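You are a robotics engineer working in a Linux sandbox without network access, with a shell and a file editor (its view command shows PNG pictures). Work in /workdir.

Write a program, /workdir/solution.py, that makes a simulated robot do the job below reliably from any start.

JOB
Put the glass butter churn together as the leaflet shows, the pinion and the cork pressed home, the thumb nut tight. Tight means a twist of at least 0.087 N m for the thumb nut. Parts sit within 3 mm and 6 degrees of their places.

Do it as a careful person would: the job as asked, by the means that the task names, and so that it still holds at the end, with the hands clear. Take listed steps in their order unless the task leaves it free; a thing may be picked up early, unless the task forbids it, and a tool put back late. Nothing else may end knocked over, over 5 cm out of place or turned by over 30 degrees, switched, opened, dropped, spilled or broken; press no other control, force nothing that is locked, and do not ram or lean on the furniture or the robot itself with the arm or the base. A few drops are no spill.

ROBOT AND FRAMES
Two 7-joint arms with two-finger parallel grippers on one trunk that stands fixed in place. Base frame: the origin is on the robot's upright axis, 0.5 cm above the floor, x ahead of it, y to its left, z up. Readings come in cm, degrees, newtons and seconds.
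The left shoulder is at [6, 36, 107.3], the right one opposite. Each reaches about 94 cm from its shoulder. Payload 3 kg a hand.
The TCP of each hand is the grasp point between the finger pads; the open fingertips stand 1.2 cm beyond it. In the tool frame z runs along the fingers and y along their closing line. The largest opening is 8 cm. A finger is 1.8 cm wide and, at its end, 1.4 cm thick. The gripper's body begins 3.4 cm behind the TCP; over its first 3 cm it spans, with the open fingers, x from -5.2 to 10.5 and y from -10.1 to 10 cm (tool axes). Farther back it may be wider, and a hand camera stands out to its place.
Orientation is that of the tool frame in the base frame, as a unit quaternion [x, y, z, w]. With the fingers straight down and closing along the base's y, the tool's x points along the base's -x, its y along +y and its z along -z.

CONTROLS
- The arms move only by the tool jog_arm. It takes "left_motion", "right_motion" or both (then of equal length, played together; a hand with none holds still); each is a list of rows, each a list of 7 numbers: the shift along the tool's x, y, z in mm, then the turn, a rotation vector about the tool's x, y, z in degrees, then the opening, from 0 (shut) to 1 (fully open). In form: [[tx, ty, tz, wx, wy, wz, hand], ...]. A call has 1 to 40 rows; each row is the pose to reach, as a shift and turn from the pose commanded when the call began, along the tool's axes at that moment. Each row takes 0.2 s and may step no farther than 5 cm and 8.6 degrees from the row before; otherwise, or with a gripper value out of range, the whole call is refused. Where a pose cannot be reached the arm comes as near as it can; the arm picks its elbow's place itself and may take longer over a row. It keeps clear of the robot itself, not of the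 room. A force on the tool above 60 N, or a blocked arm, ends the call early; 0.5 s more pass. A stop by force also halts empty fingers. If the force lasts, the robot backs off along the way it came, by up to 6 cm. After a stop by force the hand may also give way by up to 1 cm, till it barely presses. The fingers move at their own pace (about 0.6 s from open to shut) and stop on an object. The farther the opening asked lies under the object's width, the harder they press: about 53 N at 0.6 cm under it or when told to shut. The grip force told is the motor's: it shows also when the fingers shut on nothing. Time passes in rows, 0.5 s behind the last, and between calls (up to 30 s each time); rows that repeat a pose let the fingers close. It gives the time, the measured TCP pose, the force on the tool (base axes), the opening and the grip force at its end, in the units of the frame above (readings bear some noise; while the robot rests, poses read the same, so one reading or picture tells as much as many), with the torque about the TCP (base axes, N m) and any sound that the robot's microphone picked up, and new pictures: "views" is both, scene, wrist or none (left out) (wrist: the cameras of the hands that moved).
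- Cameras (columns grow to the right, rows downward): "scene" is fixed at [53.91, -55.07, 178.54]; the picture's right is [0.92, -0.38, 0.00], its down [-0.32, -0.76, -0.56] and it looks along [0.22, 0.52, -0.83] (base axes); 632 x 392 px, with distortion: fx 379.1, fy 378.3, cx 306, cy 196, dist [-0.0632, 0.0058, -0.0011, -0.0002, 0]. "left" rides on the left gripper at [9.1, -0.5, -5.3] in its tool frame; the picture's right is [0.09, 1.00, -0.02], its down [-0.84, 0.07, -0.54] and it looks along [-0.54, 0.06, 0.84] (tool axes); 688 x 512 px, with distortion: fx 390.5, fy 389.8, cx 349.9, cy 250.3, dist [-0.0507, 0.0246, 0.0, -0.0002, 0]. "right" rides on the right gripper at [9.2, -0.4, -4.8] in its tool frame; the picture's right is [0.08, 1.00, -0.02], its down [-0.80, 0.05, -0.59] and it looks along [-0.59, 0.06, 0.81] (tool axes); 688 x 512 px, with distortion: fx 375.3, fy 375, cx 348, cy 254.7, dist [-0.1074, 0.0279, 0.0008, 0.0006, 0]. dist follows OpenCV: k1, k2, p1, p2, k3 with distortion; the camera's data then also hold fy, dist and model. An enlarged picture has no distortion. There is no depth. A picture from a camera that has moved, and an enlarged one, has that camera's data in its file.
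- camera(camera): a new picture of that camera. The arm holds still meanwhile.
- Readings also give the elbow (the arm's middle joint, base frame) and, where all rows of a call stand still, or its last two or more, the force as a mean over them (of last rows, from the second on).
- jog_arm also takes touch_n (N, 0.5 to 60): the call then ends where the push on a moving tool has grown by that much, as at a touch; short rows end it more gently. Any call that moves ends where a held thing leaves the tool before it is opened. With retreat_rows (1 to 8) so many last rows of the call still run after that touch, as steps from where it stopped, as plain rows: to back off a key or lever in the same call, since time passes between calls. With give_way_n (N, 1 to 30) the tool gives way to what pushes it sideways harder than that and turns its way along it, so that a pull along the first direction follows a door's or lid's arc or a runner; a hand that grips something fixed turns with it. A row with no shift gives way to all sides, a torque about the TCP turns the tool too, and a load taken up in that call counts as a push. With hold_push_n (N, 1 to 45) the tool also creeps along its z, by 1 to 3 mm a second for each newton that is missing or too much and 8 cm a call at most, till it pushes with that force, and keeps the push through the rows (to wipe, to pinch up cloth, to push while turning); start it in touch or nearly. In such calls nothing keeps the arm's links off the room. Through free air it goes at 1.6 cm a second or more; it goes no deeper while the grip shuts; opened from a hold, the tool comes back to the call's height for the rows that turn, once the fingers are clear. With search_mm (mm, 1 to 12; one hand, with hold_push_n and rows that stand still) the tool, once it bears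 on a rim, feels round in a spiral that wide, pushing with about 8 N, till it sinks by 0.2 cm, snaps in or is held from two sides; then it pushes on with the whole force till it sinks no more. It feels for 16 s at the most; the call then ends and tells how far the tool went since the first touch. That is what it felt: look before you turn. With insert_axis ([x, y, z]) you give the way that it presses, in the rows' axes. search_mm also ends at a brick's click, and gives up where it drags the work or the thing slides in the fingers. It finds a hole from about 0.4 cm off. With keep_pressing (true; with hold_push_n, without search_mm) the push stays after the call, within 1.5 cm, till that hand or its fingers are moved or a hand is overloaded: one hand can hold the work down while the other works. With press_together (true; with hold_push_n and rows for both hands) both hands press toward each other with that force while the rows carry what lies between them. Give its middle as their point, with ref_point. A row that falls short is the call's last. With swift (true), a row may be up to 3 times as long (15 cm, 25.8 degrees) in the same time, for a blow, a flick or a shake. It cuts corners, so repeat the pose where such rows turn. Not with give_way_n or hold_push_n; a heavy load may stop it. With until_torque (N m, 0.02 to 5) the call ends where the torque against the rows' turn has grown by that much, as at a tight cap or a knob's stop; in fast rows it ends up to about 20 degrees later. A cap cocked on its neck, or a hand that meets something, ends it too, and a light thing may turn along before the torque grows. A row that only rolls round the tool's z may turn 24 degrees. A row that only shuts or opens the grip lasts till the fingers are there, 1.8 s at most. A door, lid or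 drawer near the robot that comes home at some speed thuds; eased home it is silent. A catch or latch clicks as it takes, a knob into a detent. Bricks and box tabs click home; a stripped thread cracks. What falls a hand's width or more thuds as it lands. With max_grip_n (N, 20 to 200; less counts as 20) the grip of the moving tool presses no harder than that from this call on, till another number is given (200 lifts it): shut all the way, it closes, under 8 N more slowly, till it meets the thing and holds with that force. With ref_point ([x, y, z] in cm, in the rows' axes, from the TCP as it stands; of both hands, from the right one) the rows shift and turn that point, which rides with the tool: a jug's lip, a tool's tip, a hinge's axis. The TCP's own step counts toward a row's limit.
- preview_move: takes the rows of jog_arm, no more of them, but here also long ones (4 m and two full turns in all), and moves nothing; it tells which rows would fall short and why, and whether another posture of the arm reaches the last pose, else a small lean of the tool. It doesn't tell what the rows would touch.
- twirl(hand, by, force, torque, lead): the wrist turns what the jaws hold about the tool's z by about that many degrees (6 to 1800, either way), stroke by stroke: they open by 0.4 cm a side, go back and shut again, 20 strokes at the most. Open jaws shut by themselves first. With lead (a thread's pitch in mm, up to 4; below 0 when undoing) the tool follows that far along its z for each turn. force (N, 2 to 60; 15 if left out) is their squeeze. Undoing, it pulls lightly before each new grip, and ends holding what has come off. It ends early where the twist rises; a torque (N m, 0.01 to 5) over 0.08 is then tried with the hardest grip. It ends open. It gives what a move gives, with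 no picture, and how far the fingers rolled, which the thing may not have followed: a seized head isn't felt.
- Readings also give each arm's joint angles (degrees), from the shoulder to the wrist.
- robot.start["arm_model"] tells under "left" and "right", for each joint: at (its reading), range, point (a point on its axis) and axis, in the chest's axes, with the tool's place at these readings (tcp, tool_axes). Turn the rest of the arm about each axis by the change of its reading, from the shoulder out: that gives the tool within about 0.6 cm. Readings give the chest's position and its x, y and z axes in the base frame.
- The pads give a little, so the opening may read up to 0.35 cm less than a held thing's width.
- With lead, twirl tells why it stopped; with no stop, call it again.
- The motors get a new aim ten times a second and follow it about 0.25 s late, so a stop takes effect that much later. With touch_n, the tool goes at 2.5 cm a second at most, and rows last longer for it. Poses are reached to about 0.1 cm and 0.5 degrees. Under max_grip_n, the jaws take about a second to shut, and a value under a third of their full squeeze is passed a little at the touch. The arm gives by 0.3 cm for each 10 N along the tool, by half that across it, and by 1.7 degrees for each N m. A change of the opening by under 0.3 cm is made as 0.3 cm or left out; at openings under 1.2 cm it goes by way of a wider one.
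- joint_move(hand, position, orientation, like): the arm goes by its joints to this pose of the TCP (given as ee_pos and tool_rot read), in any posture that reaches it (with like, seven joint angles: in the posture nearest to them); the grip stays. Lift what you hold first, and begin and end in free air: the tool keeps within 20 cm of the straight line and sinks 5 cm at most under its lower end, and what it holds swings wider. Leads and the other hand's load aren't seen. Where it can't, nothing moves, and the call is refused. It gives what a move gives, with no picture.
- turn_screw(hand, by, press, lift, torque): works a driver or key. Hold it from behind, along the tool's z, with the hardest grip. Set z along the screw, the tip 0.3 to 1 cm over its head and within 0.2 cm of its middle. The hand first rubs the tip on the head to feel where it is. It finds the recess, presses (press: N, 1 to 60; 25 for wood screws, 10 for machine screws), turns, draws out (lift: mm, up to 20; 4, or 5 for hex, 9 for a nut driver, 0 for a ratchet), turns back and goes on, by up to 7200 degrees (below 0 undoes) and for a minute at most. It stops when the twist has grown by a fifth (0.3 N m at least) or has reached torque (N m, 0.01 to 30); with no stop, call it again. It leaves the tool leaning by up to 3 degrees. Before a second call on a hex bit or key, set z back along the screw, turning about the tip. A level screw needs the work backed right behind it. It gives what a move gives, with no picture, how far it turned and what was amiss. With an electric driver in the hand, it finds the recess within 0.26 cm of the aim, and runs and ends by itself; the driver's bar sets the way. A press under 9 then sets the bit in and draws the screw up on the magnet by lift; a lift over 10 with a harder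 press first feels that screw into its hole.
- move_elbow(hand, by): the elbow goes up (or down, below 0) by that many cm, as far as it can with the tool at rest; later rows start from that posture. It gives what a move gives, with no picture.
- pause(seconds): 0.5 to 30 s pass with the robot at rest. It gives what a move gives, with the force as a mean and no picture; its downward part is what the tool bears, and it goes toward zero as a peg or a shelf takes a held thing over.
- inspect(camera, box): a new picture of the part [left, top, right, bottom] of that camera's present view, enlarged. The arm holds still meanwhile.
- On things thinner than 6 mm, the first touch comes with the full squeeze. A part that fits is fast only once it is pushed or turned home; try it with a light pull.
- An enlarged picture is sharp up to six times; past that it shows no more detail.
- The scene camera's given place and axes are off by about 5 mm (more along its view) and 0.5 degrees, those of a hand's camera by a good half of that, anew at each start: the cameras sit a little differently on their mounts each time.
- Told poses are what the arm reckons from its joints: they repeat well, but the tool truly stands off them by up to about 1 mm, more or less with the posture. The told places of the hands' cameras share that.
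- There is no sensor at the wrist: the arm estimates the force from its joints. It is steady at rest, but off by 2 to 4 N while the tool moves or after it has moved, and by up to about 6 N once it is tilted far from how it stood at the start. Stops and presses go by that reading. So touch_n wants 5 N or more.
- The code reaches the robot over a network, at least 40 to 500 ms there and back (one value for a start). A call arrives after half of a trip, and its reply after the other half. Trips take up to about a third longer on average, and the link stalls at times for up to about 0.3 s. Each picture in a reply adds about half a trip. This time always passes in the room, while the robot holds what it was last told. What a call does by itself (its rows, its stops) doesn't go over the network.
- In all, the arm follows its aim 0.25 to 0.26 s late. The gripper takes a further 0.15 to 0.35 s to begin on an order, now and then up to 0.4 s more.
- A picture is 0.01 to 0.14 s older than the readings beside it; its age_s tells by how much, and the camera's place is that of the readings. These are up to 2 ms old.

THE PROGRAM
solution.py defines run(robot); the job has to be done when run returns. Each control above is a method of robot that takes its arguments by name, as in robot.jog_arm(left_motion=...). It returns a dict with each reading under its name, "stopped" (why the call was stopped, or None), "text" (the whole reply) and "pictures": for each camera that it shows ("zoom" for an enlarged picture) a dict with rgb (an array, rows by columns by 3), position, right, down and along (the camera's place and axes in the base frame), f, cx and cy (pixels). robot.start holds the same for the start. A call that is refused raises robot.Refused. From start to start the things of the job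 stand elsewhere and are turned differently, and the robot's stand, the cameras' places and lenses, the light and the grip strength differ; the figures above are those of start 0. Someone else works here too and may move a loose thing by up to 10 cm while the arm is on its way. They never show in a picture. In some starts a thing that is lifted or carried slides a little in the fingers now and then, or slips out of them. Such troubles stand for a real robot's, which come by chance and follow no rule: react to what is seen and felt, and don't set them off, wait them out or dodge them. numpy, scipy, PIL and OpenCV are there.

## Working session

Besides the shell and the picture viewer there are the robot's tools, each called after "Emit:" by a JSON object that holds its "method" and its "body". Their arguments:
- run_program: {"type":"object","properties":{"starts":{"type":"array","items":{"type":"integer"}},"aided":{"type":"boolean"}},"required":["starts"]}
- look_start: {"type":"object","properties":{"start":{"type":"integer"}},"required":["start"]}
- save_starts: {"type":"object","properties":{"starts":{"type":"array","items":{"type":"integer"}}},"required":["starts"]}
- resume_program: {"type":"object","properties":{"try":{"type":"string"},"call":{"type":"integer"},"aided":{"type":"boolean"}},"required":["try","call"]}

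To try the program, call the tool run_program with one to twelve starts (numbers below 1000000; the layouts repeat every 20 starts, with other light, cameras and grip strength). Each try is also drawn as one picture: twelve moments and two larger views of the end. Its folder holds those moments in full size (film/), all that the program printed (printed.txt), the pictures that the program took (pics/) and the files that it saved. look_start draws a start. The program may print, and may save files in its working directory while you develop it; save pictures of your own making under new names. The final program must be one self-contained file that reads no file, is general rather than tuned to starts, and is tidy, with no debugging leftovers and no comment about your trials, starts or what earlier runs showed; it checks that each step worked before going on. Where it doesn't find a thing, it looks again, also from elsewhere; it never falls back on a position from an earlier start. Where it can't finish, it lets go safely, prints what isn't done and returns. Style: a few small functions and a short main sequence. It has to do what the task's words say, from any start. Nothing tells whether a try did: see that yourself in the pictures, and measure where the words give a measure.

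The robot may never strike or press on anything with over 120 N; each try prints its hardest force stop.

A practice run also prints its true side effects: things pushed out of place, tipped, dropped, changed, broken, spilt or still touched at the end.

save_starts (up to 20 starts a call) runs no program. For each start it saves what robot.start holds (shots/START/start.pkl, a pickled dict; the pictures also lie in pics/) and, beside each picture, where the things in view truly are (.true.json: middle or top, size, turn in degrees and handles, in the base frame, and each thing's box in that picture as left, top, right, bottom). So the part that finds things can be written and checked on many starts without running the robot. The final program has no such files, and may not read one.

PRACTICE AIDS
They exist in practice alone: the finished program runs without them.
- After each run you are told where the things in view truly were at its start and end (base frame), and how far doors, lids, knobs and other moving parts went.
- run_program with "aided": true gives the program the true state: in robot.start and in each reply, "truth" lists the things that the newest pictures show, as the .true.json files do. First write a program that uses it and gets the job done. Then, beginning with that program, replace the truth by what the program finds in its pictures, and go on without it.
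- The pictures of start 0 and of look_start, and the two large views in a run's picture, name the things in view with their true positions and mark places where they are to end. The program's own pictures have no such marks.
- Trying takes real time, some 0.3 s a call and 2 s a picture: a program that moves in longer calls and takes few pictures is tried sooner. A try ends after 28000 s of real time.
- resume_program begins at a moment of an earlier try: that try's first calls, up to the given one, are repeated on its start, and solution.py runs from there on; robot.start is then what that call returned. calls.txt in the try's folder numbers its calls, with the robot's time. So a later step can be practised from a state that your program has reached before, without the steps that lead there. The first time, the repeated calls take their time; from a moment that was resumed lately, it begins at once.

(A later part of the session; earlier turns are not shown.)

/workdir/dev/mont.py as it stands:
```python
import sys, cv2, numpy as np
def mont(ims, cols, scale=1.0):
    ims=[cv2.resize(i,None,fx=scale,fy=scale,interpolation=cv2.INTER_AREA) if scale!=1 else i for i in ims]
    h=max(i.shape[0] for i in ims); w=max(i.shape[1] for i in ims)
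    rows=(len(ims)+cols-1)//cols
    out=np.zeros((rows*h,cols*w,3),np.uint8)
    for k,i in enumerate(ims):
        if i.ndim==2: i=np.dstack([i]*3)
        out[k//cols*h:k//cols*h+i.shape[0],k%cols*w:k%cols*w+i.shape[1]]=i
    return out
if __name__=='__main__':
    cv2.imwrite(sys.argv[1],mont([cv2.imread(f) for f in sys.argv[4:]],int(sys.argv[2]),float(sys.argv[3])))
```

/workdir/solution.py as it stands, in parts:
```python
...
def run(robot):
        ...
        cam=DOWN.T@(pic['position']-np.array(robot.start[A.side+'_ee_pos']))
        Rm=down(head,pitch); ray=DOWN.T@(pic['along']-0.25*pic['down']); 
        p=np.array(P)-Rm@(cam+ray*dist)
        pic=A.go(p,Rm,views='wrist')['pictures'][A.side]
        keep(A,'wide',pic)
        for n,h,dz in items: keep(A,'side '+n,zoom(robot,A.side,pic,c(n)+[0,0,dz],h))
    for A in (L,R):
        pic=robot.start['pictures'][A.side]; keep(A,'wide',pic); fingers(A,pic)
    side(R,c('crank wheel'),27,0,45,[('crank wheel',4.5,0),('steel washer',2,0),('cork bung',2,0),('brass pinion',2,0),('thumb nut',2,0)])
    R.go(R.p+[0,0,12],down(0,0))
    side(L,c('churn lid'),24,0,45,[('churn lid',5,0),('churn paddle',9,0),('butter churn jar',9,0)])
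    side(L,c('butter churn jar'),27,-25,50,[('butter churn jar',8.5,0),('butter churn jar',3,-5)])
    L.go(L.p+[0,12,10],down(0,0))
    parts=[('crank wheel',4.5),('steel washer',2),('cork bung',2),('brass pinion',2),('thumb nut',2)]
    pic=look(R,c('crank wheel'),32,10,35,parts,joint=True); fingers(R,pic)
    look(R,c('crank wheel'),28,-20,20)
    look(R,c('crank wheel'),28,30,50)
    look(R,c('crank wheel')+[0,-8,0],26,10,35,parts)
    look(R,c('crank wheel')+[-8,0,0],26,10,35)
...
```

```bash
cd /workdir; cat runs/005_start*/printed.txt | cut -c1-150; cat > dev/ba.py <<'EOF'
import pickle, cv2, numpy as np, sys
from scipy.spatial.transform import Rotation as Rot
from scipy.optimize import least_squares
np.set_printoptions(suppress=True, precision=3, linewidth=200)
def norm_pts(pic,uv):
    K=np.array([[pic['f'],0,pic['cx']],[0,pic.get('fy',pic['f']),pic['cy']],[0,0,1]])
    n=cv2.undistortPointsIter(np.array(uv,float).reshape(-1,1,2),K,np.array(pic.get('dist',[0]*5),float),None,None,(3,30,1e-9)).reshape(-1,2)
    return np.c_[n,np.ones(len(n))]
def axes(pic): return np.array([pic['right'],pic['down'],pic['along']]).T
def ba(D,side,off=0.0,verbose=True):
    W=[d for d in D if d['side']==side and d['tag']=='wide']
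    sift=cv2.SIFT_create(contrastThreshold=0.015,enable_precise_upscale=True)
    F=[]
    for d in W:
        k,de=sift.detectAndCompute(cv2.cvtColor(d['pic']['rgb'],cv2.COLOR_RGB2GRAY),None)
        F.append((np.array([x.pt for x in k])+off,de))
    M=[]
    for i in range(len(W)):
        for j in range(i):
            m=[a for a,b in cv2.BFMatcher().knnMatch(F[i][1],F[j][1],k=2) if a.distance<0.75*b.distance]
            if len(m)<8: continue
            M.append([i,j,norm_pts(W[i]['pic'],F[i][0][[a.queryIdx for a in m]]),norm_pts(W[j]['pic'],F[j][0][[a.trainIdx for a in m]])])
    def res(x,split=False):
        out=[]
        dR=Rot.from_rotvec(x[3:6],degrees=True).as_matrix()
        for i,j,a,b in M:
            ci=W[i]['pic']['position']+W[i]['R']@x[:3]; cj=W[j]['pic']['position']+W[j]['R']@x[:3]
            s=np.array([1+x[6],1+x[6],1])
            ra=(a*s)@(axes(W[i]['pic'])@dR).T; rb=(b*s)@(axes(W[j]['pic'])@dR).T
            t=cj-ci
            e=np.cross(ra,rb)@t/np.sqrt(np.sum(np.cross(ra,t)**2,1)+np.sum(np.cross(rb,t)**2,1))*380
            out.append(e)
        return out if split else np.concatenate(out)
    x=np.zeros(7)
    for th in (12,4,1.5):
        for m,e in zip(M,res(x,True)):
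            ok=abs(e)<th; m[2]=m[2][ok]; m[3]=m[3][ok]
        s=least_squares(res,x,loss='cauchy',f_scale=th/5); x=s.x
    e=res(x); cov=np.linalg.inv(s.jac.T@s.jac)*e.var()
    if verbose: print(side,len(e),'med',np.median(abs(e)).round(3),x,np.sqrt(np.diag(cov)))
    return x
if __name__=='__main__':
  for f in sys.argv[1:]:
    P=pickle.load(open(f+'/data.pkl','rb'))
    P['cal']={s:ba(P['D'],s) for s in ('left','right')}
    for s in ('left','right'):
        print([ (d['R'].T@(d['pic']['position']-d['p'])).round(2) for d in P['D'] if d['side']==s and d['tag']=='wide'][:4])
    pickle.dump(P['cal'],open(f+'/cal.pkl','wb'))
EOF
python3 dev/ba.py runs/005_start{4,8,9}
```

```text
left 567 med 0.209 [ 0.275 -0.158  0.118 -0.364 -0.142 -0.019  0.001] [0.076 0.027 0.102 0.051 0.037 0.026 0.002]
right 1523 med 0.162 [ 0.24  -0.099 -0.335  0.401 -0.206 -0.257  0.001] [0.027 0.015 0.042 0.016 0.009 0.025 0.001]
[array([ 9.33,  0.07, -5.06]), array([ 9.34,  0.04, -5.04]), array([ 9.32,  0.07, -5.03]), array([ 9.33,  0.08, -5.07])]
[array([ 8.58, -0.34, -4.99]), array([ 8.62, -0.38, -4.97]), array([ 8.6 , -0.35, -4.98]), array([ 8.61, -0.39, -5.  ])]
left 560 med 0.233 [-0.137  0.21  -0.354  0.009  0.032 -0.104 -0.002] [0.059 0.038 0.104 0.02  0.039 0.026 0.002]
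right 784 med 0.314 [-0.102  0.267 -0.209 -0.497  0.229 -0.005 -0.008] [0.039 0.017 0.041 0.053 0.019 0.051 0.002]
[array([ 8.92, -0.68, -4.92]), array([ 8.94, -0.67, -4.88]), array([ 8.93, -0.62, -4.88]), array([ 8.94, -0.66, -4.86])]
[array([ 8.86, -0.31, -4.9 ]), array([ 8.84, -0.32, -4.87]), array([ 8.84, -0.32, -4.89]), array([ 8.85, -0.32, -4.87])]
left 469 med 0.279 [-0.235  0.264  0.357 -0.013 -0.263  0.12   0.01 ] [0.039 0.025 0.052 0.048 0.036 0.028 0.002]
right 889 med 0.27 [ 0.35   0.155 -0.637 -0.276  0.33   0.071  0.002] [0.043 0.02  0.067 0.042 0.022 0.047 0.002]
[array([ 8.8 , -0.1 , -5.15]), array([ 8.85, -0.12, -5.18]), array([ 8.84, -0.11, -5.17]), array([ 8.82, -0.15, -5.15])]
[array([ 8.53, -0.29, -4.74]), array([ 8.52, -0.24, -4.71]), array([ 8.54, -0.29, -4.71]), array([ 8.53, -0.28, -4.72])]
```

```bash
cd /workdir; ls runs dev; cat > dev/meas.py <<'EOF'
import sys; sys.path.insert(0,'/workdir/dev')
from ba import *
from mont import mont
def load(f):
    P=pickle.load(open(f+'/data.pkl','rb')); cal=pickle.load(open(f+'/cal.pkl','rb'))
    for d in P['D']:
        x=cal[d['side']]
        d['C']=d['pic']['position']+d['R']@x[:3]; d['A']=axes(d['pic'])@Rot.from_rotvec(x[3:6],degrees=True).as_matrix()
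    return P
def prj(d,X):
    q=(X-d['C'])@d['A']; p=d['pic']
    return np.stack([p['cx']+p['f']*q[...,0]/q[...,2],p['cy']+p['f']*q[...,1]/q[...,2]],-1)
def profile(d,xy,z0,sx,sz,rr,zlo,zhi,size=520,step=0.5):
    v=np.array([xy[0],xy[1],0])-d['C']*[1,1,0]; v/=np.linalg.norm(v); u=np.array([v[1],-v[0],0])
    k=size/max(2*rr,zhi-zlo)
    r=np.arange(int(2*rr*k))/k-rr; z=zhi-np.arange(int((zhi-zlo)*k))/k
    X=np.array([xy[0],xy[1],z0])+r[None,:,None]*sx*u+z[:,None,None]*sz*np.array([0,0,1])
    uv=prj(d,X).astype(np.float32)
    im=cv2.remap(d['pic']['rgb'][...,::-1].copy(),uv[...,0],uv[...,1],cv2.INTER_LINEAR); o=im.copy()
    for t in np.arange(-20,20,step):
        if -rr<t<rr: cv2.line(o,(int((t+rr)*k),0),(int((t+rr)*k),2000),(255,0,0),1)
        if zlo<t<zhi: cv2.line(o,(0,int((zhi-t)*k)),(2000,int((zhi-t)*k)),(255,0,0),1)
    im=cv2.addWeighted(im,.7,o,.3,0)
    for t in np.arange(-20,20,step*2):
        if -rr<t<rr: cv2.putText(im,f'{t:g}',(int((t+rr)*k),12),0,.4,(0,0,0),1)
        if zlo<t<zhi: cv2.putText(im,f'{t:g}',(0,int((zhi-t)*k)),0,.4,(0,0,0),1)
    return im
if __name__=='__main__':
    P=load('runs/005_start4'); T=P['T']; sx,sz=.911,.993
    ims=[]
    k=0
    for d in P['D']:
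        if d['tag'].startswith('side'):
            n=d['tag'][5:]; t=T[n]
            a={'crank wheel':(3.8,-1,7),'steel washer':None,'cork bung':(1.6,-.4,2.8),'brass pinion':(1.6,-.7,2.5),'thumb nut':(1.7,-.9,2.5),'churn lid':(6,-2,7),'churn paddle':(9,-1,17),'butter churn jar':(8,-1,15)}[n]
            if n=='butter churn jar':
                k+=1
                if k==1: continue
                if k==3: a=(2.5,-.5,4.5)
            if a: ims.append(profile(d,t['centre'][:2],t['foot_top_z'][0],sx,sz,*a,size=440,step=.25 if a[0]<3 else .5 if a[0]<7 else 1))
    cv2.imwrite('/tmp/a.png',mont(ims,4))
EOF
python3 dev/meas.py
```

```text
dev:
ba.py
base.py
mont.py

runs:
002_start0
003_start4
004_start4
005_start4
005_start8
005_start9
```

View /tmp/a.png

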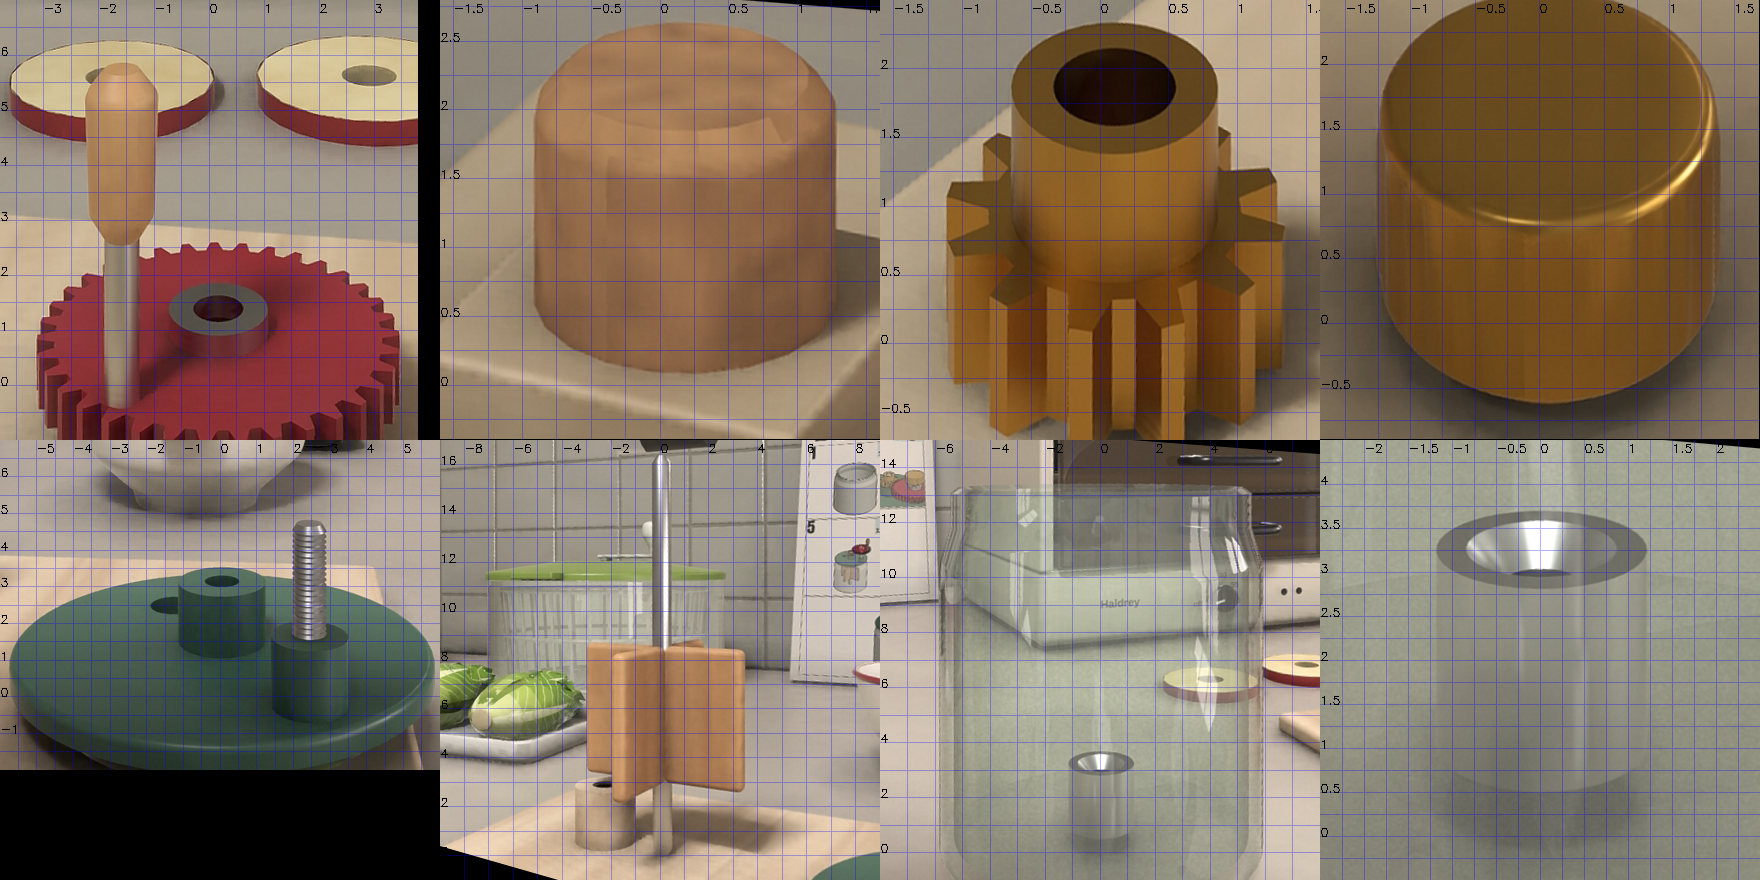

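```bash
cd /workdir; cat > /tmp/m2.py <<'EOF'
import sys; sys.path.insert(0,'/workdir/dev')
from meas import *
def plan(d,O,U,V,rr,size=560,step=.5):
    k=size/(2*rr); r=np.arange(size)/k-rr
    X=O+r[None,:,None]*U-r[:,None,None]*V
    uv=prj(d,X).astype(np.float32)
    im=cv2.remap(d['pic']['rgb'][...,::-1].copy(),uv[...,0],uv[...,1],cv2.INTER_LINEAR); o=im.copy()
    for t in np.arange(-20,20,step):
        if -rr<t<rr: cv2.line(o,(int((t+rr)*k),0),(int((t+rr)*k),2000),(255,0,0),1); cv2.line(o,(0,int((rr-t)*k)),(2000,int((rr-t)*k)),(255,0,0),1)
    im=cv2.addWeighted(im,.7,o,.3,0)
    for t in np.arange(-20,20,step*2):
        if -rr<t<rr: cv2.putText(im,f'{t:g}',(int((t+rr)*k),12),0,.4,(0,0,255),1); cv2.putText(im,f'{t:g}',(0,int((rr-t)*k)),0,.4,(0,0,255),1)
    return im
P=load('runs/005_start4'); T=P['T']; sx,sz=.911,.993
ims=[]
for n,z,rr in (('churn lid',1.3,6),('churn lid',3.1,6),('crank wheel',6.47,4)):
    t=T[n]; d=[d for d in P['D'] if d['tag']==n][0]; a=np.radians(t['yaw'])
    ims.append(plan(d,np.array([*t['centre'][:2],t['foot_top_z'][0]+z*sz]),sx*np.array([np.cos(a),np.sin(a),0]),sx*np.array([-np.sin(a),np.cos(a),0]),rr,480))
F=[d for d in P['D'] if d['tag']=='finger' and d['side']=='right']
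for d,y in ((F[2],-1),(F[3],1),(F[4],-1)):
    ims.append(plan(d,d['p']+d['R']@[.9,y*(d['gap']/2+1),0],d['R'][:,1],d['R'][:,2],2,480,.25))
cv2.imwrite('/tmp/a.png',mont(ims,3))
EOF
python3 /tmp/m2.py
```

```text
(no output)
```

View /tmp/a.png

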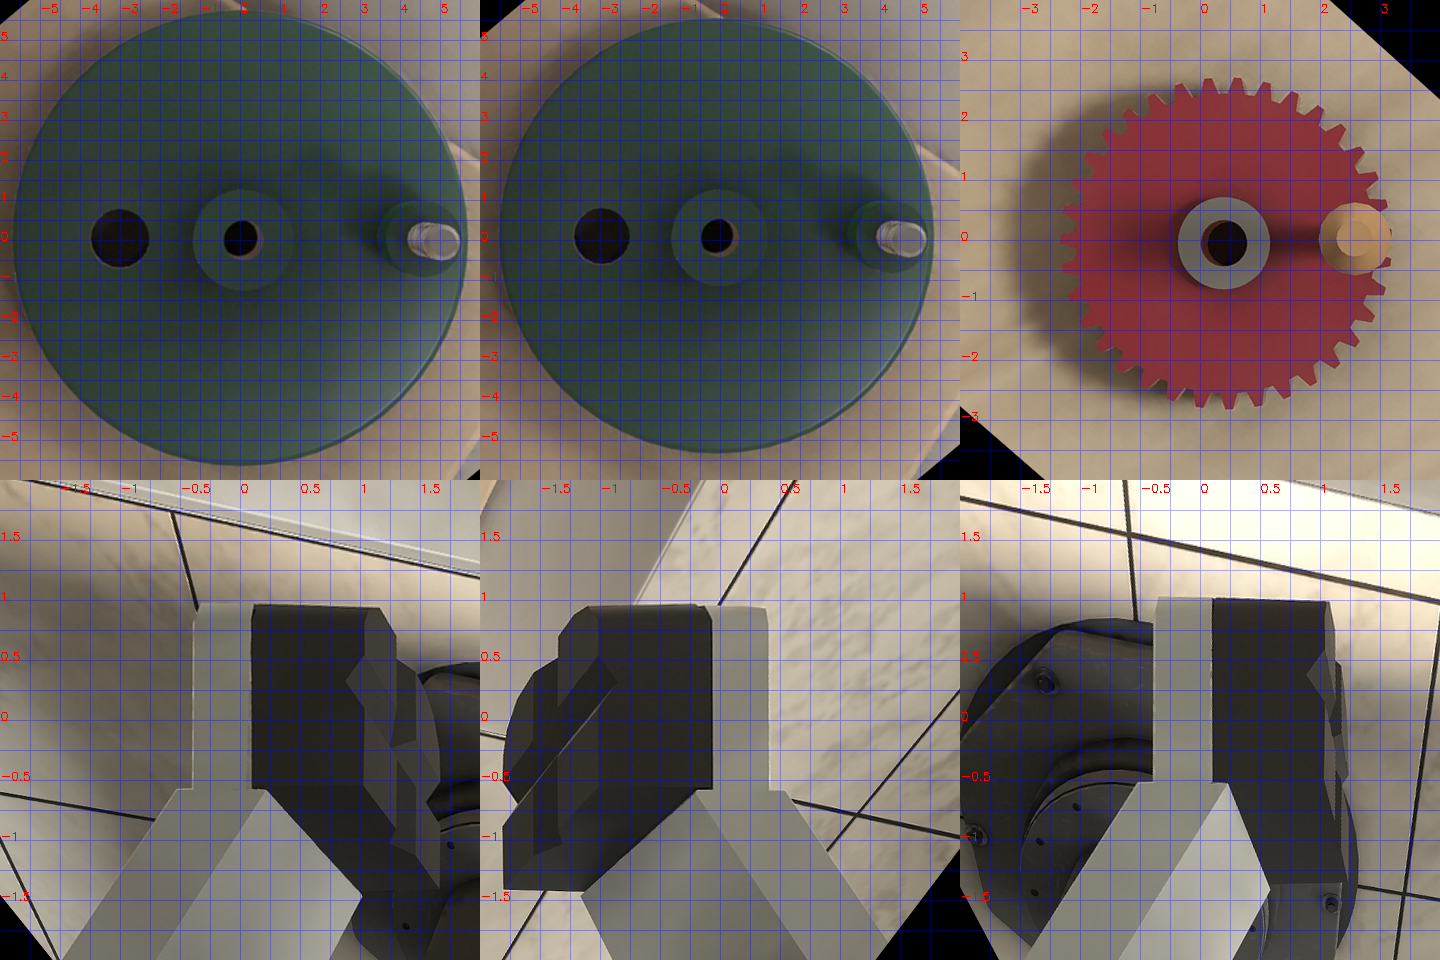

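```bash
cd /workdir; cat > dev/base2.py <<'EOF'
import numpy as np, cv2, pickle
from scipy.spatial.transform import Rotation as Rot
np.set_printoptions(suppress=True, precision=2, linewidth=200)
DOWN = np.diag([-1.0, 1.0, -1.0]); UP=np.array([0,0,1.0])
def lean(heading, pitch):
    return Rot.from_euler('ZY', [heading, -pitch], degrees=True).as_matrix() @ np.diag([1.0, -1.0, -1.0])
def flat(a): return np.array([np.cos(np.radians(a)),np.sin(np.radians(a)),0])
def proj(pic, P):
    d=np.array(P)-pic['position']
    x,y=d@pic['right']/(d@pic['along']), d@pic['down']/(d@pic['along'])
    k=pic.get('dist',[0]*5); r2=x*x+y*y; g=1+k[0]*r2+k[1]*r2*r2
    return np.array([pic['cx']+pic['f']*x*g, pic['cy']+pic['f']*y*g]), d@pic['along']
T={}
def c(n): return np.array([*T[n]['centre'][:2],T[n]['foot_top_z'][0]])
def tell(*ns): print('   T',*[f"{n} {T[n]['centre']} z{T[n]['foot_top_z']} y{T[n]['yaw']} t{T[n]['tilt']};" for n in ns])
class Arm:
    def __init__(s, robot, side):
        s.robot, s.side = robot, side
        s.take(robot.start); s.opening = min(1,s.gap/8); s.cp,s.cR=s.p,s.R
        s.shoulder=np.array([6,36 if side=='left' else -36,107.3])
    def heading(s,P): d=P-s.shoulder; return np.degrees(np.arctan2(d[1],d[0]))
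    def take(s, r):
        s.r = r; k = s.side
        for t in r.get('truth',[]): T[t['name'].split()[-1] if 'board' not in t['name'] else t['name'].split()[1]+'board']=t
        if k+'_ee_pos' in r:
            s.p = np.array(r[k+'_ee_pos'], float); s.R = Rot.from_quat(r[k+'_tool_rot']).as_matrix()
            s.f = np.array(r[k+'_wrist_force']); s.gap = r[k+'_finger_gap']; s.tq=np.array(r[k+'_wrist_torque'])
        return r
    def say(s,tag):
        extra=[l for l in s.r['text'].split('\n') if not l.startswith(('left_','right_','chest','time','left joints','right joints'))]
        print(s.r.get('time'),tag,s.p,'f',s.f,'tq',s.tq,'gap',s.gap,s.r.get(s.side+'_grip_force'),*extra)
    def path(s, poses, **kw):
        rows=[[*(s.cR.T@(p-s.cp)*10),*Rot.from_matrix(s.cR.T@R).as_rotvec(degrees=True),s.opening] for p,R in poses]
        r=s.take(s.robot.jog_arm(**{s.side+'_motion': [[float(v) for v in r] for r in rows]}, **kw))
        s.cp,s.cR=poses[-1]
        if r['stopped'] or 'hold_push_n' in kw or np.linalg.norm(s.cp-s.p)>0.3 and not getattr(s,'loaded',0): s.cp,s.cR=s.p,s.R
        return r
    def go(s, p, R=None, step=4.0, **kw):
        R=s.cR if R is None else R; p=np.array(p,float)
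        w=Rot.from_matrix(s.cR.T@R).as_rotvec(degrees=True)
        n=min(40,int(max(1,np.ceil(np.linalg.norm(p-s.cp)/step),np.ceil(np.linalg.norm(w)/8))))
        return s.path([(s.cp+(p-s.cp)*i/n, s.cR@Rot.from_rotvec(w*i/n,degrees=True).as_matrix()) for i in range(1,n+1)],**kw)
    def fine(s,p,R=None,tol=0.035,step=2):
        s.go(p,R,step)
        for i in range(6):
            e=p-s.p
            if np.linalg.norm(e[:2])<tol and abs(e[2])<.1: break
            s.go(s.cp+e*0.8)
        print('   fine',i,(p-s.p)*10)
    def swing(s,p,R,**kw):
        s.take(s.robot.joint_move(hand=s.side,position=[float(v) for v in p],orientation=list(Rot.from_matrix(R).as_quat()),**kw)); s.cp,s.cR=np.array(p),R
        print('   q',s.r[s.side+'_joint angles'])
    def grip(s,w,**kw):
        s.opening=min(1,w/8); return s.path([(s.cp,s.cR)]*2,**kw)
    def snap(s,P=None,half=3):
        r=s.robot.camera(camera=s.side); pic=r['pictures'][s.side]; keep=s.r; s.take(r); s.r=keep
        if P is not None: return zoom(s.robot,s.side,pic,P,half)
def zoom(robot, side, pic, P, half):
    (u,v),z=proj(pic,P); h=half*pic['f']/z
    H,W=pic['rgb'].shape[:2]
    box=np.clip([u-h*W/H,v-h,u+h*W/H,v+h],0,[W,H,W,H])
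    try: return robot.inspect(camera=side, box=[int(b) for b in box])['pictures']['zoom']
    except robot.Refused as e: print(e, box)
EOF
cat dev/base2.py > solution.py; cat >> solution.py <<'EOF'
def run(robot):
    L,R=Arm(robot,'left'),Arm(robot,'right')
    S=robot.start['pictures']['scene']
    sx=T['jar']['size'][0]/11.6; sz=T['paddle']['size'][2]/16.4
    J=c('jar')
    # paddle
    g=c('paddle')+UP*(16.4*sz-1.0); Rm=lean(L.heading(g),35)
    L.swing(g+UP*6-flat(L.heading(g))*5,Rm,like=[0,10,0,110,0,40,-170]); L.grip(3)
    L.fine(g,Rm); L.snap(g); L.grip(0,max_grip_n=30); L.say('paddle held'); L.snap(g); tell('paddle')
    L.go(g+UP*(13.5*sz),step=2); L.snap(L.p-UP*5,8); L.say('up'); tell('paddle')
    Rm=lean(L.heading(J),35); top=J+UP*(g[2]-J[2]+13.5*sz)
    L.go(top,Rm,step=3); L.say('over'); print(L.r['left_joint angles'])
    L.fine(top-UP*10.5*sz,Rm); L.snap(J+UP*3,5); L.say('low'); tell('paddle','jar')
    L.go(L.cp-UP*5,step=.3,touch_n=6); L.say('down'); L.snap(); tell('paddle','jar')
    L.grip(3); L.go(L.cp+UP*6); L.snap(J+UP*16,4); tell('paddle','jar')
    # lid
    g=c('lid')+UP*(1.3*sz+1.6); Rm=lean(L.heading(g),35)
    L.go([*g[:2],L.cp[2]],Rm); L.grip(4.5); L.fine(g,Rm); L.grip(0,max_grip_n=50); L.say('lid held'); L.snap(L.p,6); tell('lid')
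    off=L.p-c('lid')
    L.go(g+UP*17.5*sz,step=2); L.snap(L.p,6); L.say('up'); tell('lid')
    Rm=lean(L.heading(J),35)
    L.fine(np.array([*J[:2],L.cp[2]]),Rm); L.snap(); L.say('over'); tell('lid','paddle')
    zoom(robot,'scene',S,J+UP*15,9)
    L.go(L.cp-UP*7,step=.3,touch_n=8); L.say('down'); L.snap(L.p,6); tell('lid','paddle','jar')
    zoom(robot,'scene',S,J+UP*15,9)
    L.grip(4.5); L.go(L.cp+UP*6); L.snap(J+UP*16,6); tell('lid','paddle','jar')
    L.go([60,28,L.cp[2]+3],lean(0,35)); L.say('away')
EOF
```

```text
(no output)
```

Emit:
{"method": "run_program", "body": {"starts": [7], "aided": true}}

```text
start 7: the program ran to its end; ended at 61 s after 52 calls; force stops 0; side effects: none; picture: runs/006_start7/film.png
truly, at the start (base frame, cm): butter churn jar middle [72.3, 1.1, 93.3], turned 23.0 degrees; churn paddle middle [71.8, 36.4, 96.0], turned -74.0 degrees; churn lid middle [66.6, 23.2, 90.7], turned 20.0 degrees; crank wheel middle [69.5, -22.4, 92.0], turned 150.0 degrees; steel washer middle [72.5, -30.9, 88.9], turned 0.0 degrees; cork bung middle [72.4, -13.0, 89.1], turned 36.0 degrees; brass pinion middle [61.8, -13.0, 88.7], turned 116.0 degrees; thumb nut middle [62.5, -32.5, 88.6], turned -176.0 degrees; churn lid board middle [69.4, 29.5, 88.5], turned -94.0 degrees; churn gear board middle [67.7, -22.4, 87.8], turned -90.0 degrees; breakfast bowl middle [89.5, 19.3, 90.2], turned -3.0 degrees
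truly, at the end (base frame, cm): butter churn jar middle [72.5, 1.0, 93.3], turned 24.0 degrees; churn paddle middle [72.5, 1.0, 96.0], turned -104.0 degrees; churn lid middle [72.4, 1.0, 101.9], turned -5.0 degrees; crank wheel middle [69.5, -22.4, 92.0], turned 150.0 degrees; steel washer middle [72.5, -30.9, 88.9], turned 0.0 degrees; cork bung middle [72.4, -13.0, 89.1], turned 36.0 degrees; brass pinion middle [61.8, -13.0, 88.7], turned 116.0 degrees; thumb nut middle [62.5, -32.5, 88.6], turned -176.0 degrees; churn lid board middle [69.5, 29.4, 88.5], turned -94.0 degrees; breakfast bowl middle [89.5, 19.3, 90.2], turned -3.0 degrees; churn gear board middle [67.7, -22.4, 87.8], turned -90.0 degrees; lettuce heart middle [90.0, 48.2, 89.2], turned -3.0 degrees
truly, parts that move: linen unit top drawer slides from 0 (shut) to 573 (open) mm: 0 at the start, 0 to 0 on the way, 0 at the end; salad spinner crank turns from 0 (shut) to 360 (open) degrees: -0 at the start, -0 to -0 on the way, -0 at the end; fruit dryer top tray slides from 0 (shut) to 169 (open) mm: 0 at the start, 0 to 0 on the way, 0 at the end; fruit dryer heat dial turns from 0 (shut) to 210 (open) degrees: 0 at the start, 0 to 0 on the way, 0 at the end; larder cupboard drawer slides from 0 (shut) to 573 (open) mm: 0 at the start, 0 to 0 on the way, 0 at the end; kitchen scale tare button slides from 0 (shut) to 2 (open) mm: -0 at the start, -0 to -0 on the way, -0 at the end
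   q [25.1, -2.8, -25.6, 132.2, -3.4, 15.3, -177.4]
   fine 3 [-0.1 -0.2  0.1]
14.0 paddle held [ 71.81  36.41 103.2 ] f [0.1 0.9 1.2] tq [ 0.05 -0.16 -0.06] gap 0.74 33.1
   T paddle [71.8, 36.4, 96.0] z[87.8, 104.2] y-74.0 t0;
16.6 up [ 71.76  36.44 116.69] f [-0.1  0.8 -1.1] tq [-0.08  0.02  0.04] gap 0.74 33.7
   T paddle [71.7, 36.4, 109.5] z[101.3, 117.7] y-74.0 t0;
20.3 over [ 72.31   1.12 116.78] f [0.8 1.9 0.2] tq [-0.17  0.04 -0.15] gap 0.74 33.6
[36.5, 17.2, -9.8, 94.7, 4.8, 33.4, -182.9]
   fine 1 [0.1 0.1 0.3]
23.1 low [ 72.29   1.09 106.17] f [0.  0.8 0.8] tq [0.06 0.05 0.  ] gap 0.74 33.6
   T paddle [72.3, 1.1, 98.9] z[90.7, 107.1] y-103.0 t0; jar [72.3, 1.1, 93.3] z[86.8, 99.9] y23.0 t0;
26.9 down [ 72.32   1.11 103.21] f [ 0.1 -0.1  3.3] tq [0.14 0.16 0.02] gap 0.74 33.5 stopped in row 13 (left hand): the force on the tool changed by as much as was asked; the commanded pose now lies on the row's line, as far along as the tool got
   T paddle [72.3, 1.1, 96.0] z[87.8, 104.2] y-103.0 t0; jar [72.3, 1.1, 93.3] z[86.8, 99.9] y23.0 t0;
   T paddle [72.3, 1.1, 96.0] z[87.8, 104.2] y-103.0 t0; jar [72.3, 1.1, 93.3] z[86.8, 99.9] y23.0 t0;
   fine 5 [-0.2 -0.1 -1.2]
43.1 lid held [66.71 23.15 90.81] f [ 1.4  3.2 15.2] tq [-0.07 -0.03 -0.01] gap 2.15 39.1
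   T lid [66.9, 23.1, 90.7] z[87.8, 93.5] y19.0 t0;
46.2 up [ 66.7   23.15 107.61] f [ 1.2  1.8 -1.6] tq [-0.25  0.05 -0.19] gap 2.06 38.8
   T lid [66.9, 23.1, 107.4] z[104.5, 110.3] y10.0 t0;
   fine 0 [-0.3 -0.1  0.8]
49.8 over [ 72.33   1.11 107.53] f [ 0.2  1.8 -1.1] tq [-0.32  0.   -0.14] gap 2.06 39.1
   T lid [72.5, 1.0, 107.4] z[104.5, 110.2] y-6.0 t0; paddle [72.3, 1.1, 96.0] z[87.8, 104.2] y-103.0 t0;
55.0 down [ 72.36   1.03 102.7 ] f [ 0.3  0.6 -0.6] tq [-0.04  0.09 -0.21] gap 2.06 38.7 stopped in row 20 (left hand): the force on the tool changed by as much as was asked; the commanded pose now lies on the row's line, as far along as the tool got
   T lid [72.6, 1.0, 102.5] z[99.3, 105.7] y-5.0 t3; paddle [72.6, 0.9, 96.0] z[87.8, 104.2] y-104.0 t0; jar [72.5, 1.0, 93.3] z[86.8, 99.9] y24.0 t0;
   T lid [72.4, 1.0, 101.9] z[99.0, 104.8] y-5.0 t0; paddle [72.5, 1.0, 96.0] z[87.8, 104.2] y-104.0 t0; jar [72.5, 1.0, 93.3] z[86.8, 99.9] y24.0 t0;
61.3 away [ 59.9   27.97 111.76] f [1.  0.7 1.5] tq [ 0.05  0.03 -0.03] gap 4.46 0.0
```

```bash
cd /workdir; d=$(ls -d runs/* | tail -1); cat $d/printed.txt | cut -c1-330; tail -1 $d/calls.txt; python3 dev/mont.py /tmp/a.png 4 0.55 $d/pics/*zoom.png
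```

```text
   q [25.1, -2.8, -25.6, 132.2, -3.4, 15.3, -177.4]
   fine 3 [-0.1 -0.2  0.1]
14.0 paddle held [ 71.81  36.41 103.2 ] f [0.1 0.9 1.2] tq [ 0.05 -0.16 -0.06] gap 0.74 33.1
   T paddle [71.8, 36.4, 96.0] z[87.8, 104.2] y-74.0 t0;
16.6 up [ 71.76  36.44 116.69] f [-0.1  0.8 -1.1] tq [-0.08  0.02  0.04] gap 0.74 33.7
   T paddle [71.7, 36.4, 109.5] z[101.3, 117.7] y-74.0 t0;
20.3 over [ 72.31   1.12 116.78] f [0.8 1.9 0.2] tq [-0.17  0.04 -0.15] gap 0.74 33.6
[36.5, 17.2, -9.8, 94.7, 4.8, 33.4, -182.9]
   fine 1 [0.1 0.1 0.3]
23.1 low [ 72.29   1.09 106.17] f [0.  0.8 0.8] tq [0.06 0.05 0.  ] gap 0.74 33.6
   T paddle [72.3, 1.1, 98.9] z[90.7, 107.1] y-103.0 t0; jar [72.3, 1.1, 93.3] z[86.8, 99.9] y23.0 t0;
26.9 down [ 72.32   1.11 103.21] f [ 0.1 -0.1  3.3] tq [0.14 0.16 0.02] gap 0.74 33.5 stopped in row 13 (left hand): the force on the tool changed by as much as was asked; the commanded pose now lies on the row's line, as far along as the tool got
   T paddle [72.3, 1.1, 96.0] z[87.8, 104.2] y-103.0 t0; jar [72.3, 1.1, 93.3] z[86.8, 99.9] y23.0 t0;
   T paddle [72.3, 1.1, 96.0] z[87.8, 104.2] y-103.0 t0; jar [72.3, 1.1, 93.3] z[86.8, 99.9] y23.0 t0;
   fine 5 [-0.2 -0.1 -1.2]
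43.1 lid held [66.71 23.15 90.81] f [ 1.4  3.2 15.2] tq [-0.07 -0.03 -0.01] gap 2.15 39.1
   T lid [66.9, 23.1, 90.7] z[87.8, 93.5] y19.0 t0;
46.2 up [ 66.7   23.15 107.61] f [ 1.2  1.8 -1.6] tq [-0.25  0.05 -0.19] gap 2.06 38.8
   T lid [66.9, 23.1, 107.4] z[104.5, 110.3] y10.0 t0;
   fine 0 [-0.3 -0.1  0.8]
49.8 over [ 72.33   1.11 107.53] f [ 0.2  1.8 -1.1] tq [-0.32  0.   -0.14] gap 2.06 39.1
   T lid [72.5, 1.0, 107.4] z[104.5, 110.2] y-6.0 t0; paddle [72.3, 1.1, 96.0] z[87.8, 104.2] y-103.0 t0;
55.0 down [ 72.36   1.03 102.7 ] f [ 0.3  0.6 -0.6] tq [-0.04  0.09 -0.21] gap 2.06 38.7 stopped in row 20 (left hand): the force on the tool changed by as much as was asked; the commanded pose now lies on the row's line, as far along as the tool got
   T lid [72.6, 1.0, 102.5] z[99.3, 105.7] y-5.0 t3; paddle [72.6, 0.9, 96.0] z[87.8, 104.2] y-104.0 t0; jar [72.5, 1.0, 93.3] z[86.8, 99.9] y24.0 t0;
   T lid [72.4, 1.0, 101.9] z[99.0, 104.8] y-5.0 t0; paddle [72.5, 1.0, 96.0] z[87.8, 104.2] y-104.0 t0; jar [72.5, 1.0, 93.3] z[86.8, 99.9] y24.0 t0;
61.3 away [ 59.9   27.97 111.76] f [1.  0.7 1.5] tq [ 0.05  0.03 -0.03] gap 4.46 0.0
52 61.3 s jog_arm
```

View /tmp/a.png

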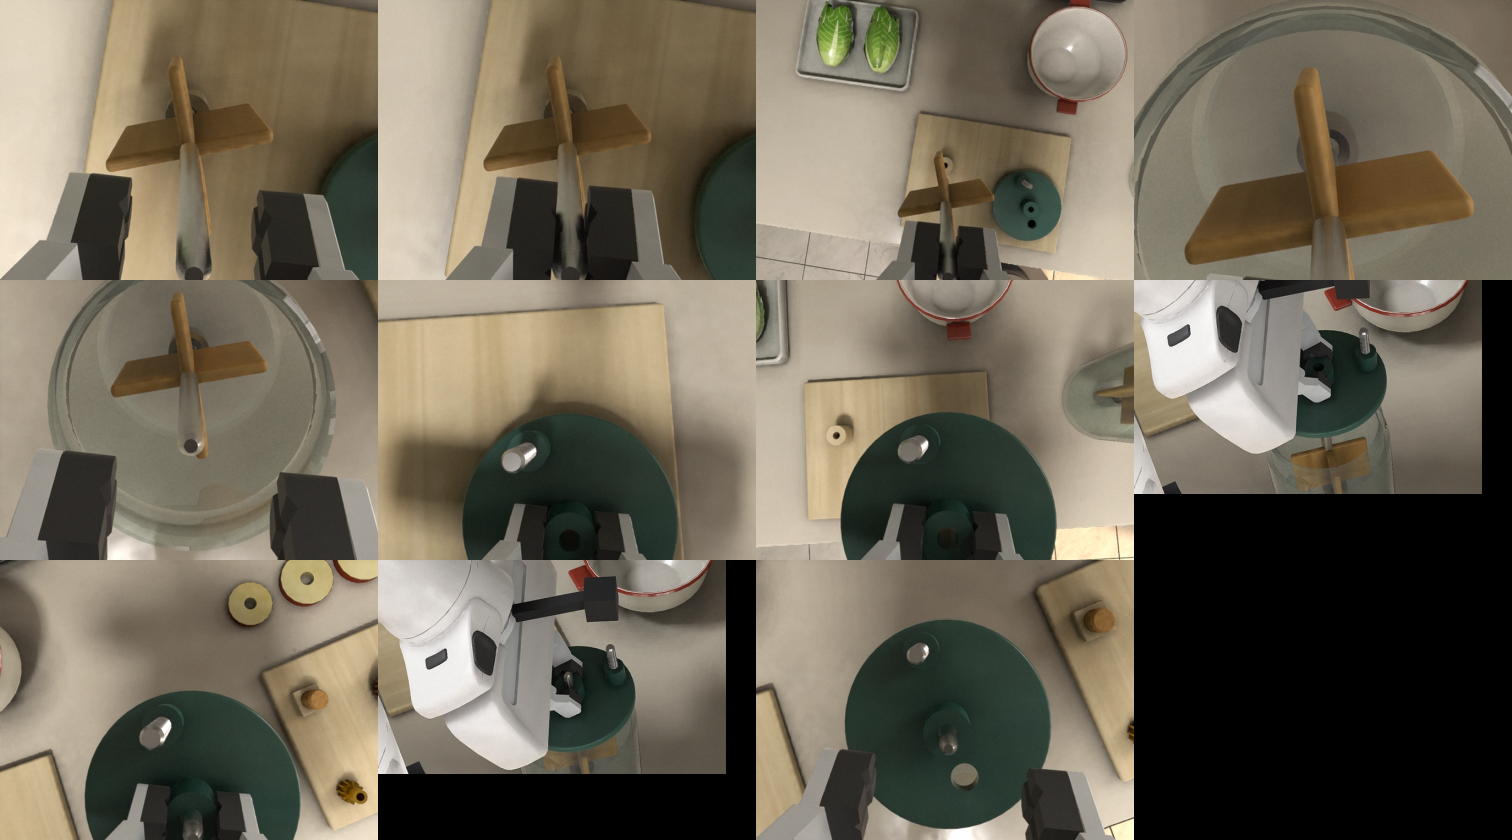

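```bash
cd /workdir; cat dev/base2.py > solution.py; cat >> solution.py <<'EOF'
def run(robot):
    L,R=Arm(robot,'left'),Arm(robot,'right')
    r=robot.camera(camera='scene'); S=r['pictures']['scene']; keep=R.r; R.take(r); R.r=keep; R.snap()
    sx=T['jar']['size'][0]/11.6; sz=T['paddle']['size'][2]/16.4
    def carry(n,g,w,target,clear,force=40,first=False):
        Rm=lean(R.heading(g),35)
        if first: R.swing([*g[:2],J[2]+24],Rm,like=[0,10,0,110,0,40,-170])
        else: R.go([*g[:2],R.cp[2]],Rm)
        R.grip(w); R.fine(g,Rm); R.say(n+' at'); R.grip(0,max_grip_n=force); R.say(n+' held'); R.snap(R.p,3); tell(n)
        R.go([*g[:2],target[2]+g[2]-c(n)[2]+clear+2],step=2); R.snap(); tell(n)
        off=R.R.T@(c(n)-R.p)
        Rm=lean(R.heading(target),35); p=target-Rm@off
        R.go(p+UP*(clear+2),Rm,step=3); R.fine(p+UP*clear,Rm); R.snap(R.p,3); R.say('over'); tell(n)
        R.go(p-UP*1,step=.2,touch_n=7); R.say('down'); print('   short',R.p-p); R.snap(); tell(n,'jar')
        return p
    def leave(n,w):
        R.grip(w); R.go([*R.cp[:2],J[2]+26]); R.snap(J+UP*16,6); tell(n,'lid','jar')
    J=c('jar')
    p=carry('pinion',c('pinion')+UP*(.9*sz+1.1),3.5,c('paddle')+UP*14.3*sz,2.6,first=True)
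    ax=[float(v) for v in R.R.T@-UP]
    for f in (20,42):
        R.path([(R.cp,R.cR)]*8,hold_push_n=f,insert_axis=ax); R.say('press'); print('   short',R.p-p); R.snap(); tell('pinion','jar')
    leave('pinion',3.5)
    stud=lambda:c('lid')+flat(T['lid']['yaw'])*4.2*sx
    p=carry('wheel',c('wheel')+UP*(5.6*sz)+flat(T['wheel']['yaw'])*2.5*sx,3.5,stud()+UP*3.1*sz,3.2)
    zoom(robot,'scene',S,J+UP*15,9)
    leave('wheel',3.5)
EOF
```

```text
(no output)
```

Emit:
{"method": "resume_program", "body": {"try": "006_start7", "call": 52, "aided": true}}

```text
start 7: the program ran to its end; ended at 124 s after 51 calls; force stops 0; side effects: none; picture: runs/007_start7/film.png
truly, at the start (base frame, cm): butter churn jar middle [72.3, 1.1, 93.3], turned 23.0 degrees; churn paddle middle [71.8, 36.4, 96.0], turned -74.0 degrees; churn lid middle [66.6, 23.2, 90.7], turned 20.0 degrees; crank wheel middle [69.5, -22.4, 92.0], turned 150.0 degrees; steel washer middle [72.5, -30.9, 88.9], turned 0.0 degrees; cork bung middle [72.4, -13.0, 89.1], turned 36.0 degrees; brass pinion middle [61.8, -13.0, 88.7], turned 116.0 degrees; thumb nut middle [62.5, -32.5, 88.6], turned -176.0 degrees; churn lid board middle [69.4, 29.5, 88.5], turned -94.0 degrees; churn gear board middle [67.7, -22.4, 87.8], turned -90.0 degrees; breakfast bowl middle [89.5, 19.3, 90.2], turned -3.0 degrees
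truly, at the end (base frame, cm): butter churn jar middle [72.6, 1.1, 93.3], turned 24.0 degrees; churn paddle middle [72.6, 1.1, 96.0], turned -91.0 degrees; churn lid middle [72.7, 1.1, 101.9], turned -4.0 degrees; crank wheel middle [76.7, 0.8, 105.4], turned 164.0 degrees; steel washer middle [72.5, -30.9, 88.9], turned 0.0 degrees; cork bung middle [72.4, -13.0, 89.1], turned 36.0 degrees; brass pinion middle [72.7, 1.1, 103.1], turned 144.0 degrees; thumb nut middle [62.5, -32.5, 88.6], turned -176.0 degrees; churn lid board middle [69.5, 29.4, 88.5], turned -94.0 degrees; apple ring middle [85.0, -12.0, 87.1], turned -3.0 degrees; breakfast bowl middle [89.5, 19.3, 90.2], turned -3.0 degrees; apple ring middle [85.1, -19.2, 87.1], turned -3.0 degrees; churn gear board middle [67.7, -22.4, 87.8], turned -90.0 degrees; fruit dryer heat dial middle [95.2, -20.2, 89.8], turned to 0.0 degrees (shut 0.0, open 210.0); fruit dryer top tray middle [103.9, -20.6, 103.3], slid to 0.0 (shut 0.0, open 16.9); kitchen scale tare button middle [102.8, 11.5, 88.6], slid to -0.0 (shut 0.0, open 0.2)
truly, parts that move: linen unit top drawer slides from 0 (shut) to 573 (open) mm: 0 at the start, 0 to 0 on the way, 0 at the end; salad spinner crank turns from 0 (shut) to 360 (open) degrees: -0 at the start, -0 to -0 on the way, -0 at the end; fruit dryer top tray slides from 0 (shut) to 169 (open) mm: 0 at the start, 0 to 0 on the way, 0 at the end; fruit dryer heat dial turns from 0 (shut) to 210 (open) degrees: 0 at the start, 0 to 0 on the way, 0 at the end; larder cupboard drawer slides from 0 (shut) to 573 (open) mm: 0 at the start, 0 to 0 on the way, 0 at the end; kitchen scale tare button slides from 0 (shut) to 2 (open) mm: -0 at the start, -0 to -0 on the way, -0 at the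 end
.77 -13.07  89.81] f [-1.6  1.1 -1. ] tq [-0.17 -0.34  0.  ] gap 3.54 0.0
78.8 pinion held [ 61.77 -13.07  89.81] f [-1.5  1.4 -0.9] tq [-0.2  -0.34 -0.02] gap 1.73 38.5
   T pinion [61.8, -13.0, 88.7] z[87.8, 89.6] y116.0 t0;
   T pinion [61.8, -12.9, 107.6] z[106.7, 108.5] y116.0 t0;
   fine 0 [0.15 0.05 0.2 ]
85.3 over [ 72.46   0.91 106.7 ] f [-2.  -0.8  0.2] tq [-0.07 -0.32  0.1 ] gap 1.73 38.5
   T pinion [72.5, 1.0, 105.6] z[104.7, 106.5] y123.0 t0;
89.8 down [ 72.46   0.92 104.23] f [-0.2  0.7  0.8] tq [-0.17 -0.07  0.04] gap 1.73 38.6 heard: snap stopped in row 16 (right hand): the force on the tool changed by as much as was asked; the commanded pose now lies on the row's line, as far along as the tool got
   short [-0.01  0.01  0.11]
   T pinion [72.6, 1.0, 103.1] z[102.2, 104.0] y123.0 t0; jar [72.5, 1.0, 93.3] z[86.8, 99.9] y24.0 t0;
92.4 press [ 72.48   0.97 103.92] f [-1.2  1.1 17.9] tq [-0.12 -0.2   0.01] gap 1.73 39.1
   short [ 0.01  0.06 -0.2 ]
   T pinion [72.6, 1.1, 103.1] z[102.2, 104.0] y129.0 t0; jar [72.5, 1.0, 93.3] z[86.8, 99.9] y24.0 t0;
94.9 press [ 72.51   1.01 103.62] f [-2.7 -1.9 41.6] tq [-0.16 -0.16  0.15] gap 1.67 39.0
   short [ 0.04  0.1  -0.5 ]
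   T pinion [72.7, 1.1, 103.1] z[102.2, 104.0] y144.0 t0; jar [72.5, 1.0, 93.3] z[86.8, 99.9] y24.0 t0;
   T pinion [72.6, 1.1, 103.1] z[102.2, 104.0] y144.0 t0; lid [72.7, 1.1, 101.9] z[99.0, 104.8] y-5.0 t0; jar [72.6, 1.1, 93.3] z[86.8, 99.9] y24.0 t0;
   fine 2 [-0.14  0.05 -0.4 ]
106.3 wheel at [ 67.48 -21.23  94.44] f [-0.5  0.1 -0.2] tq [-0.08 -0.21 -0.02] gap 3.46 0.1
107.8 wheel held [ 67.49 -21.22  94.44] f [-0.4  0.   0. ] tq [-0.09 -0.24 -0.02] gap 1.08 39.5
   T wheel [69.5, -22.4, 92.0] z[88.8, 95.3] y150.0 t0;
   T wheel [69.6, -22.4, 110.4] z[107.2, 113.7] y150.0 t0;
   fine 0 [-0.21 -0.11 -0.31]
114.5 over [ 74.44   1.42 111.  ] f [-3.   1.1 -2. ] tq [-0.06 -0.45 -0.03] gap 1.08 38.9
   T wheel [76.7, 0.8, 108.5] z[105.3, 111.8] y164.0 t0;
120.0 down [ 74.47   1.41 107.79] f [-1.8  0.2  0. ] tq [-0.11 -0.27  0.07] gap 1.08 39.1 stopped in row 21 (right hand): the force on the tool changed by as much as was asked; the commanded pose now lies on the row's line, as far along as the tool got
   short [0.05 0.   0.02]
   T wheel [76.7, 0.8, 105.4] z[102.1, 108.6] y164.0 t0; jar [72.6, 1.1, 93.3] z[86.8, 99.9] y24.0 t0;
   T wheel [76.7, 0.8, 105.4] z[102.1, 108.6] y164.0 t0; lid [72.7, 1.1, 101.9] z[99.0, 104.8] y-4.0 t0; jar [72.6, 1.1, 93.3] z[86.8, 99.9] y24.0 t0;
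```

```bash
cd /workdir; d=runs/007_start7; tail -1 $d/calls.txt; ls $d/pics/*zoom.png | wc -l; python3 dev/mont.py /tmp/a.png 4 0.5 $(ls $d/pics/*zoom.png | tail -7)
```

```text
103 123.6 s inspect
7
```

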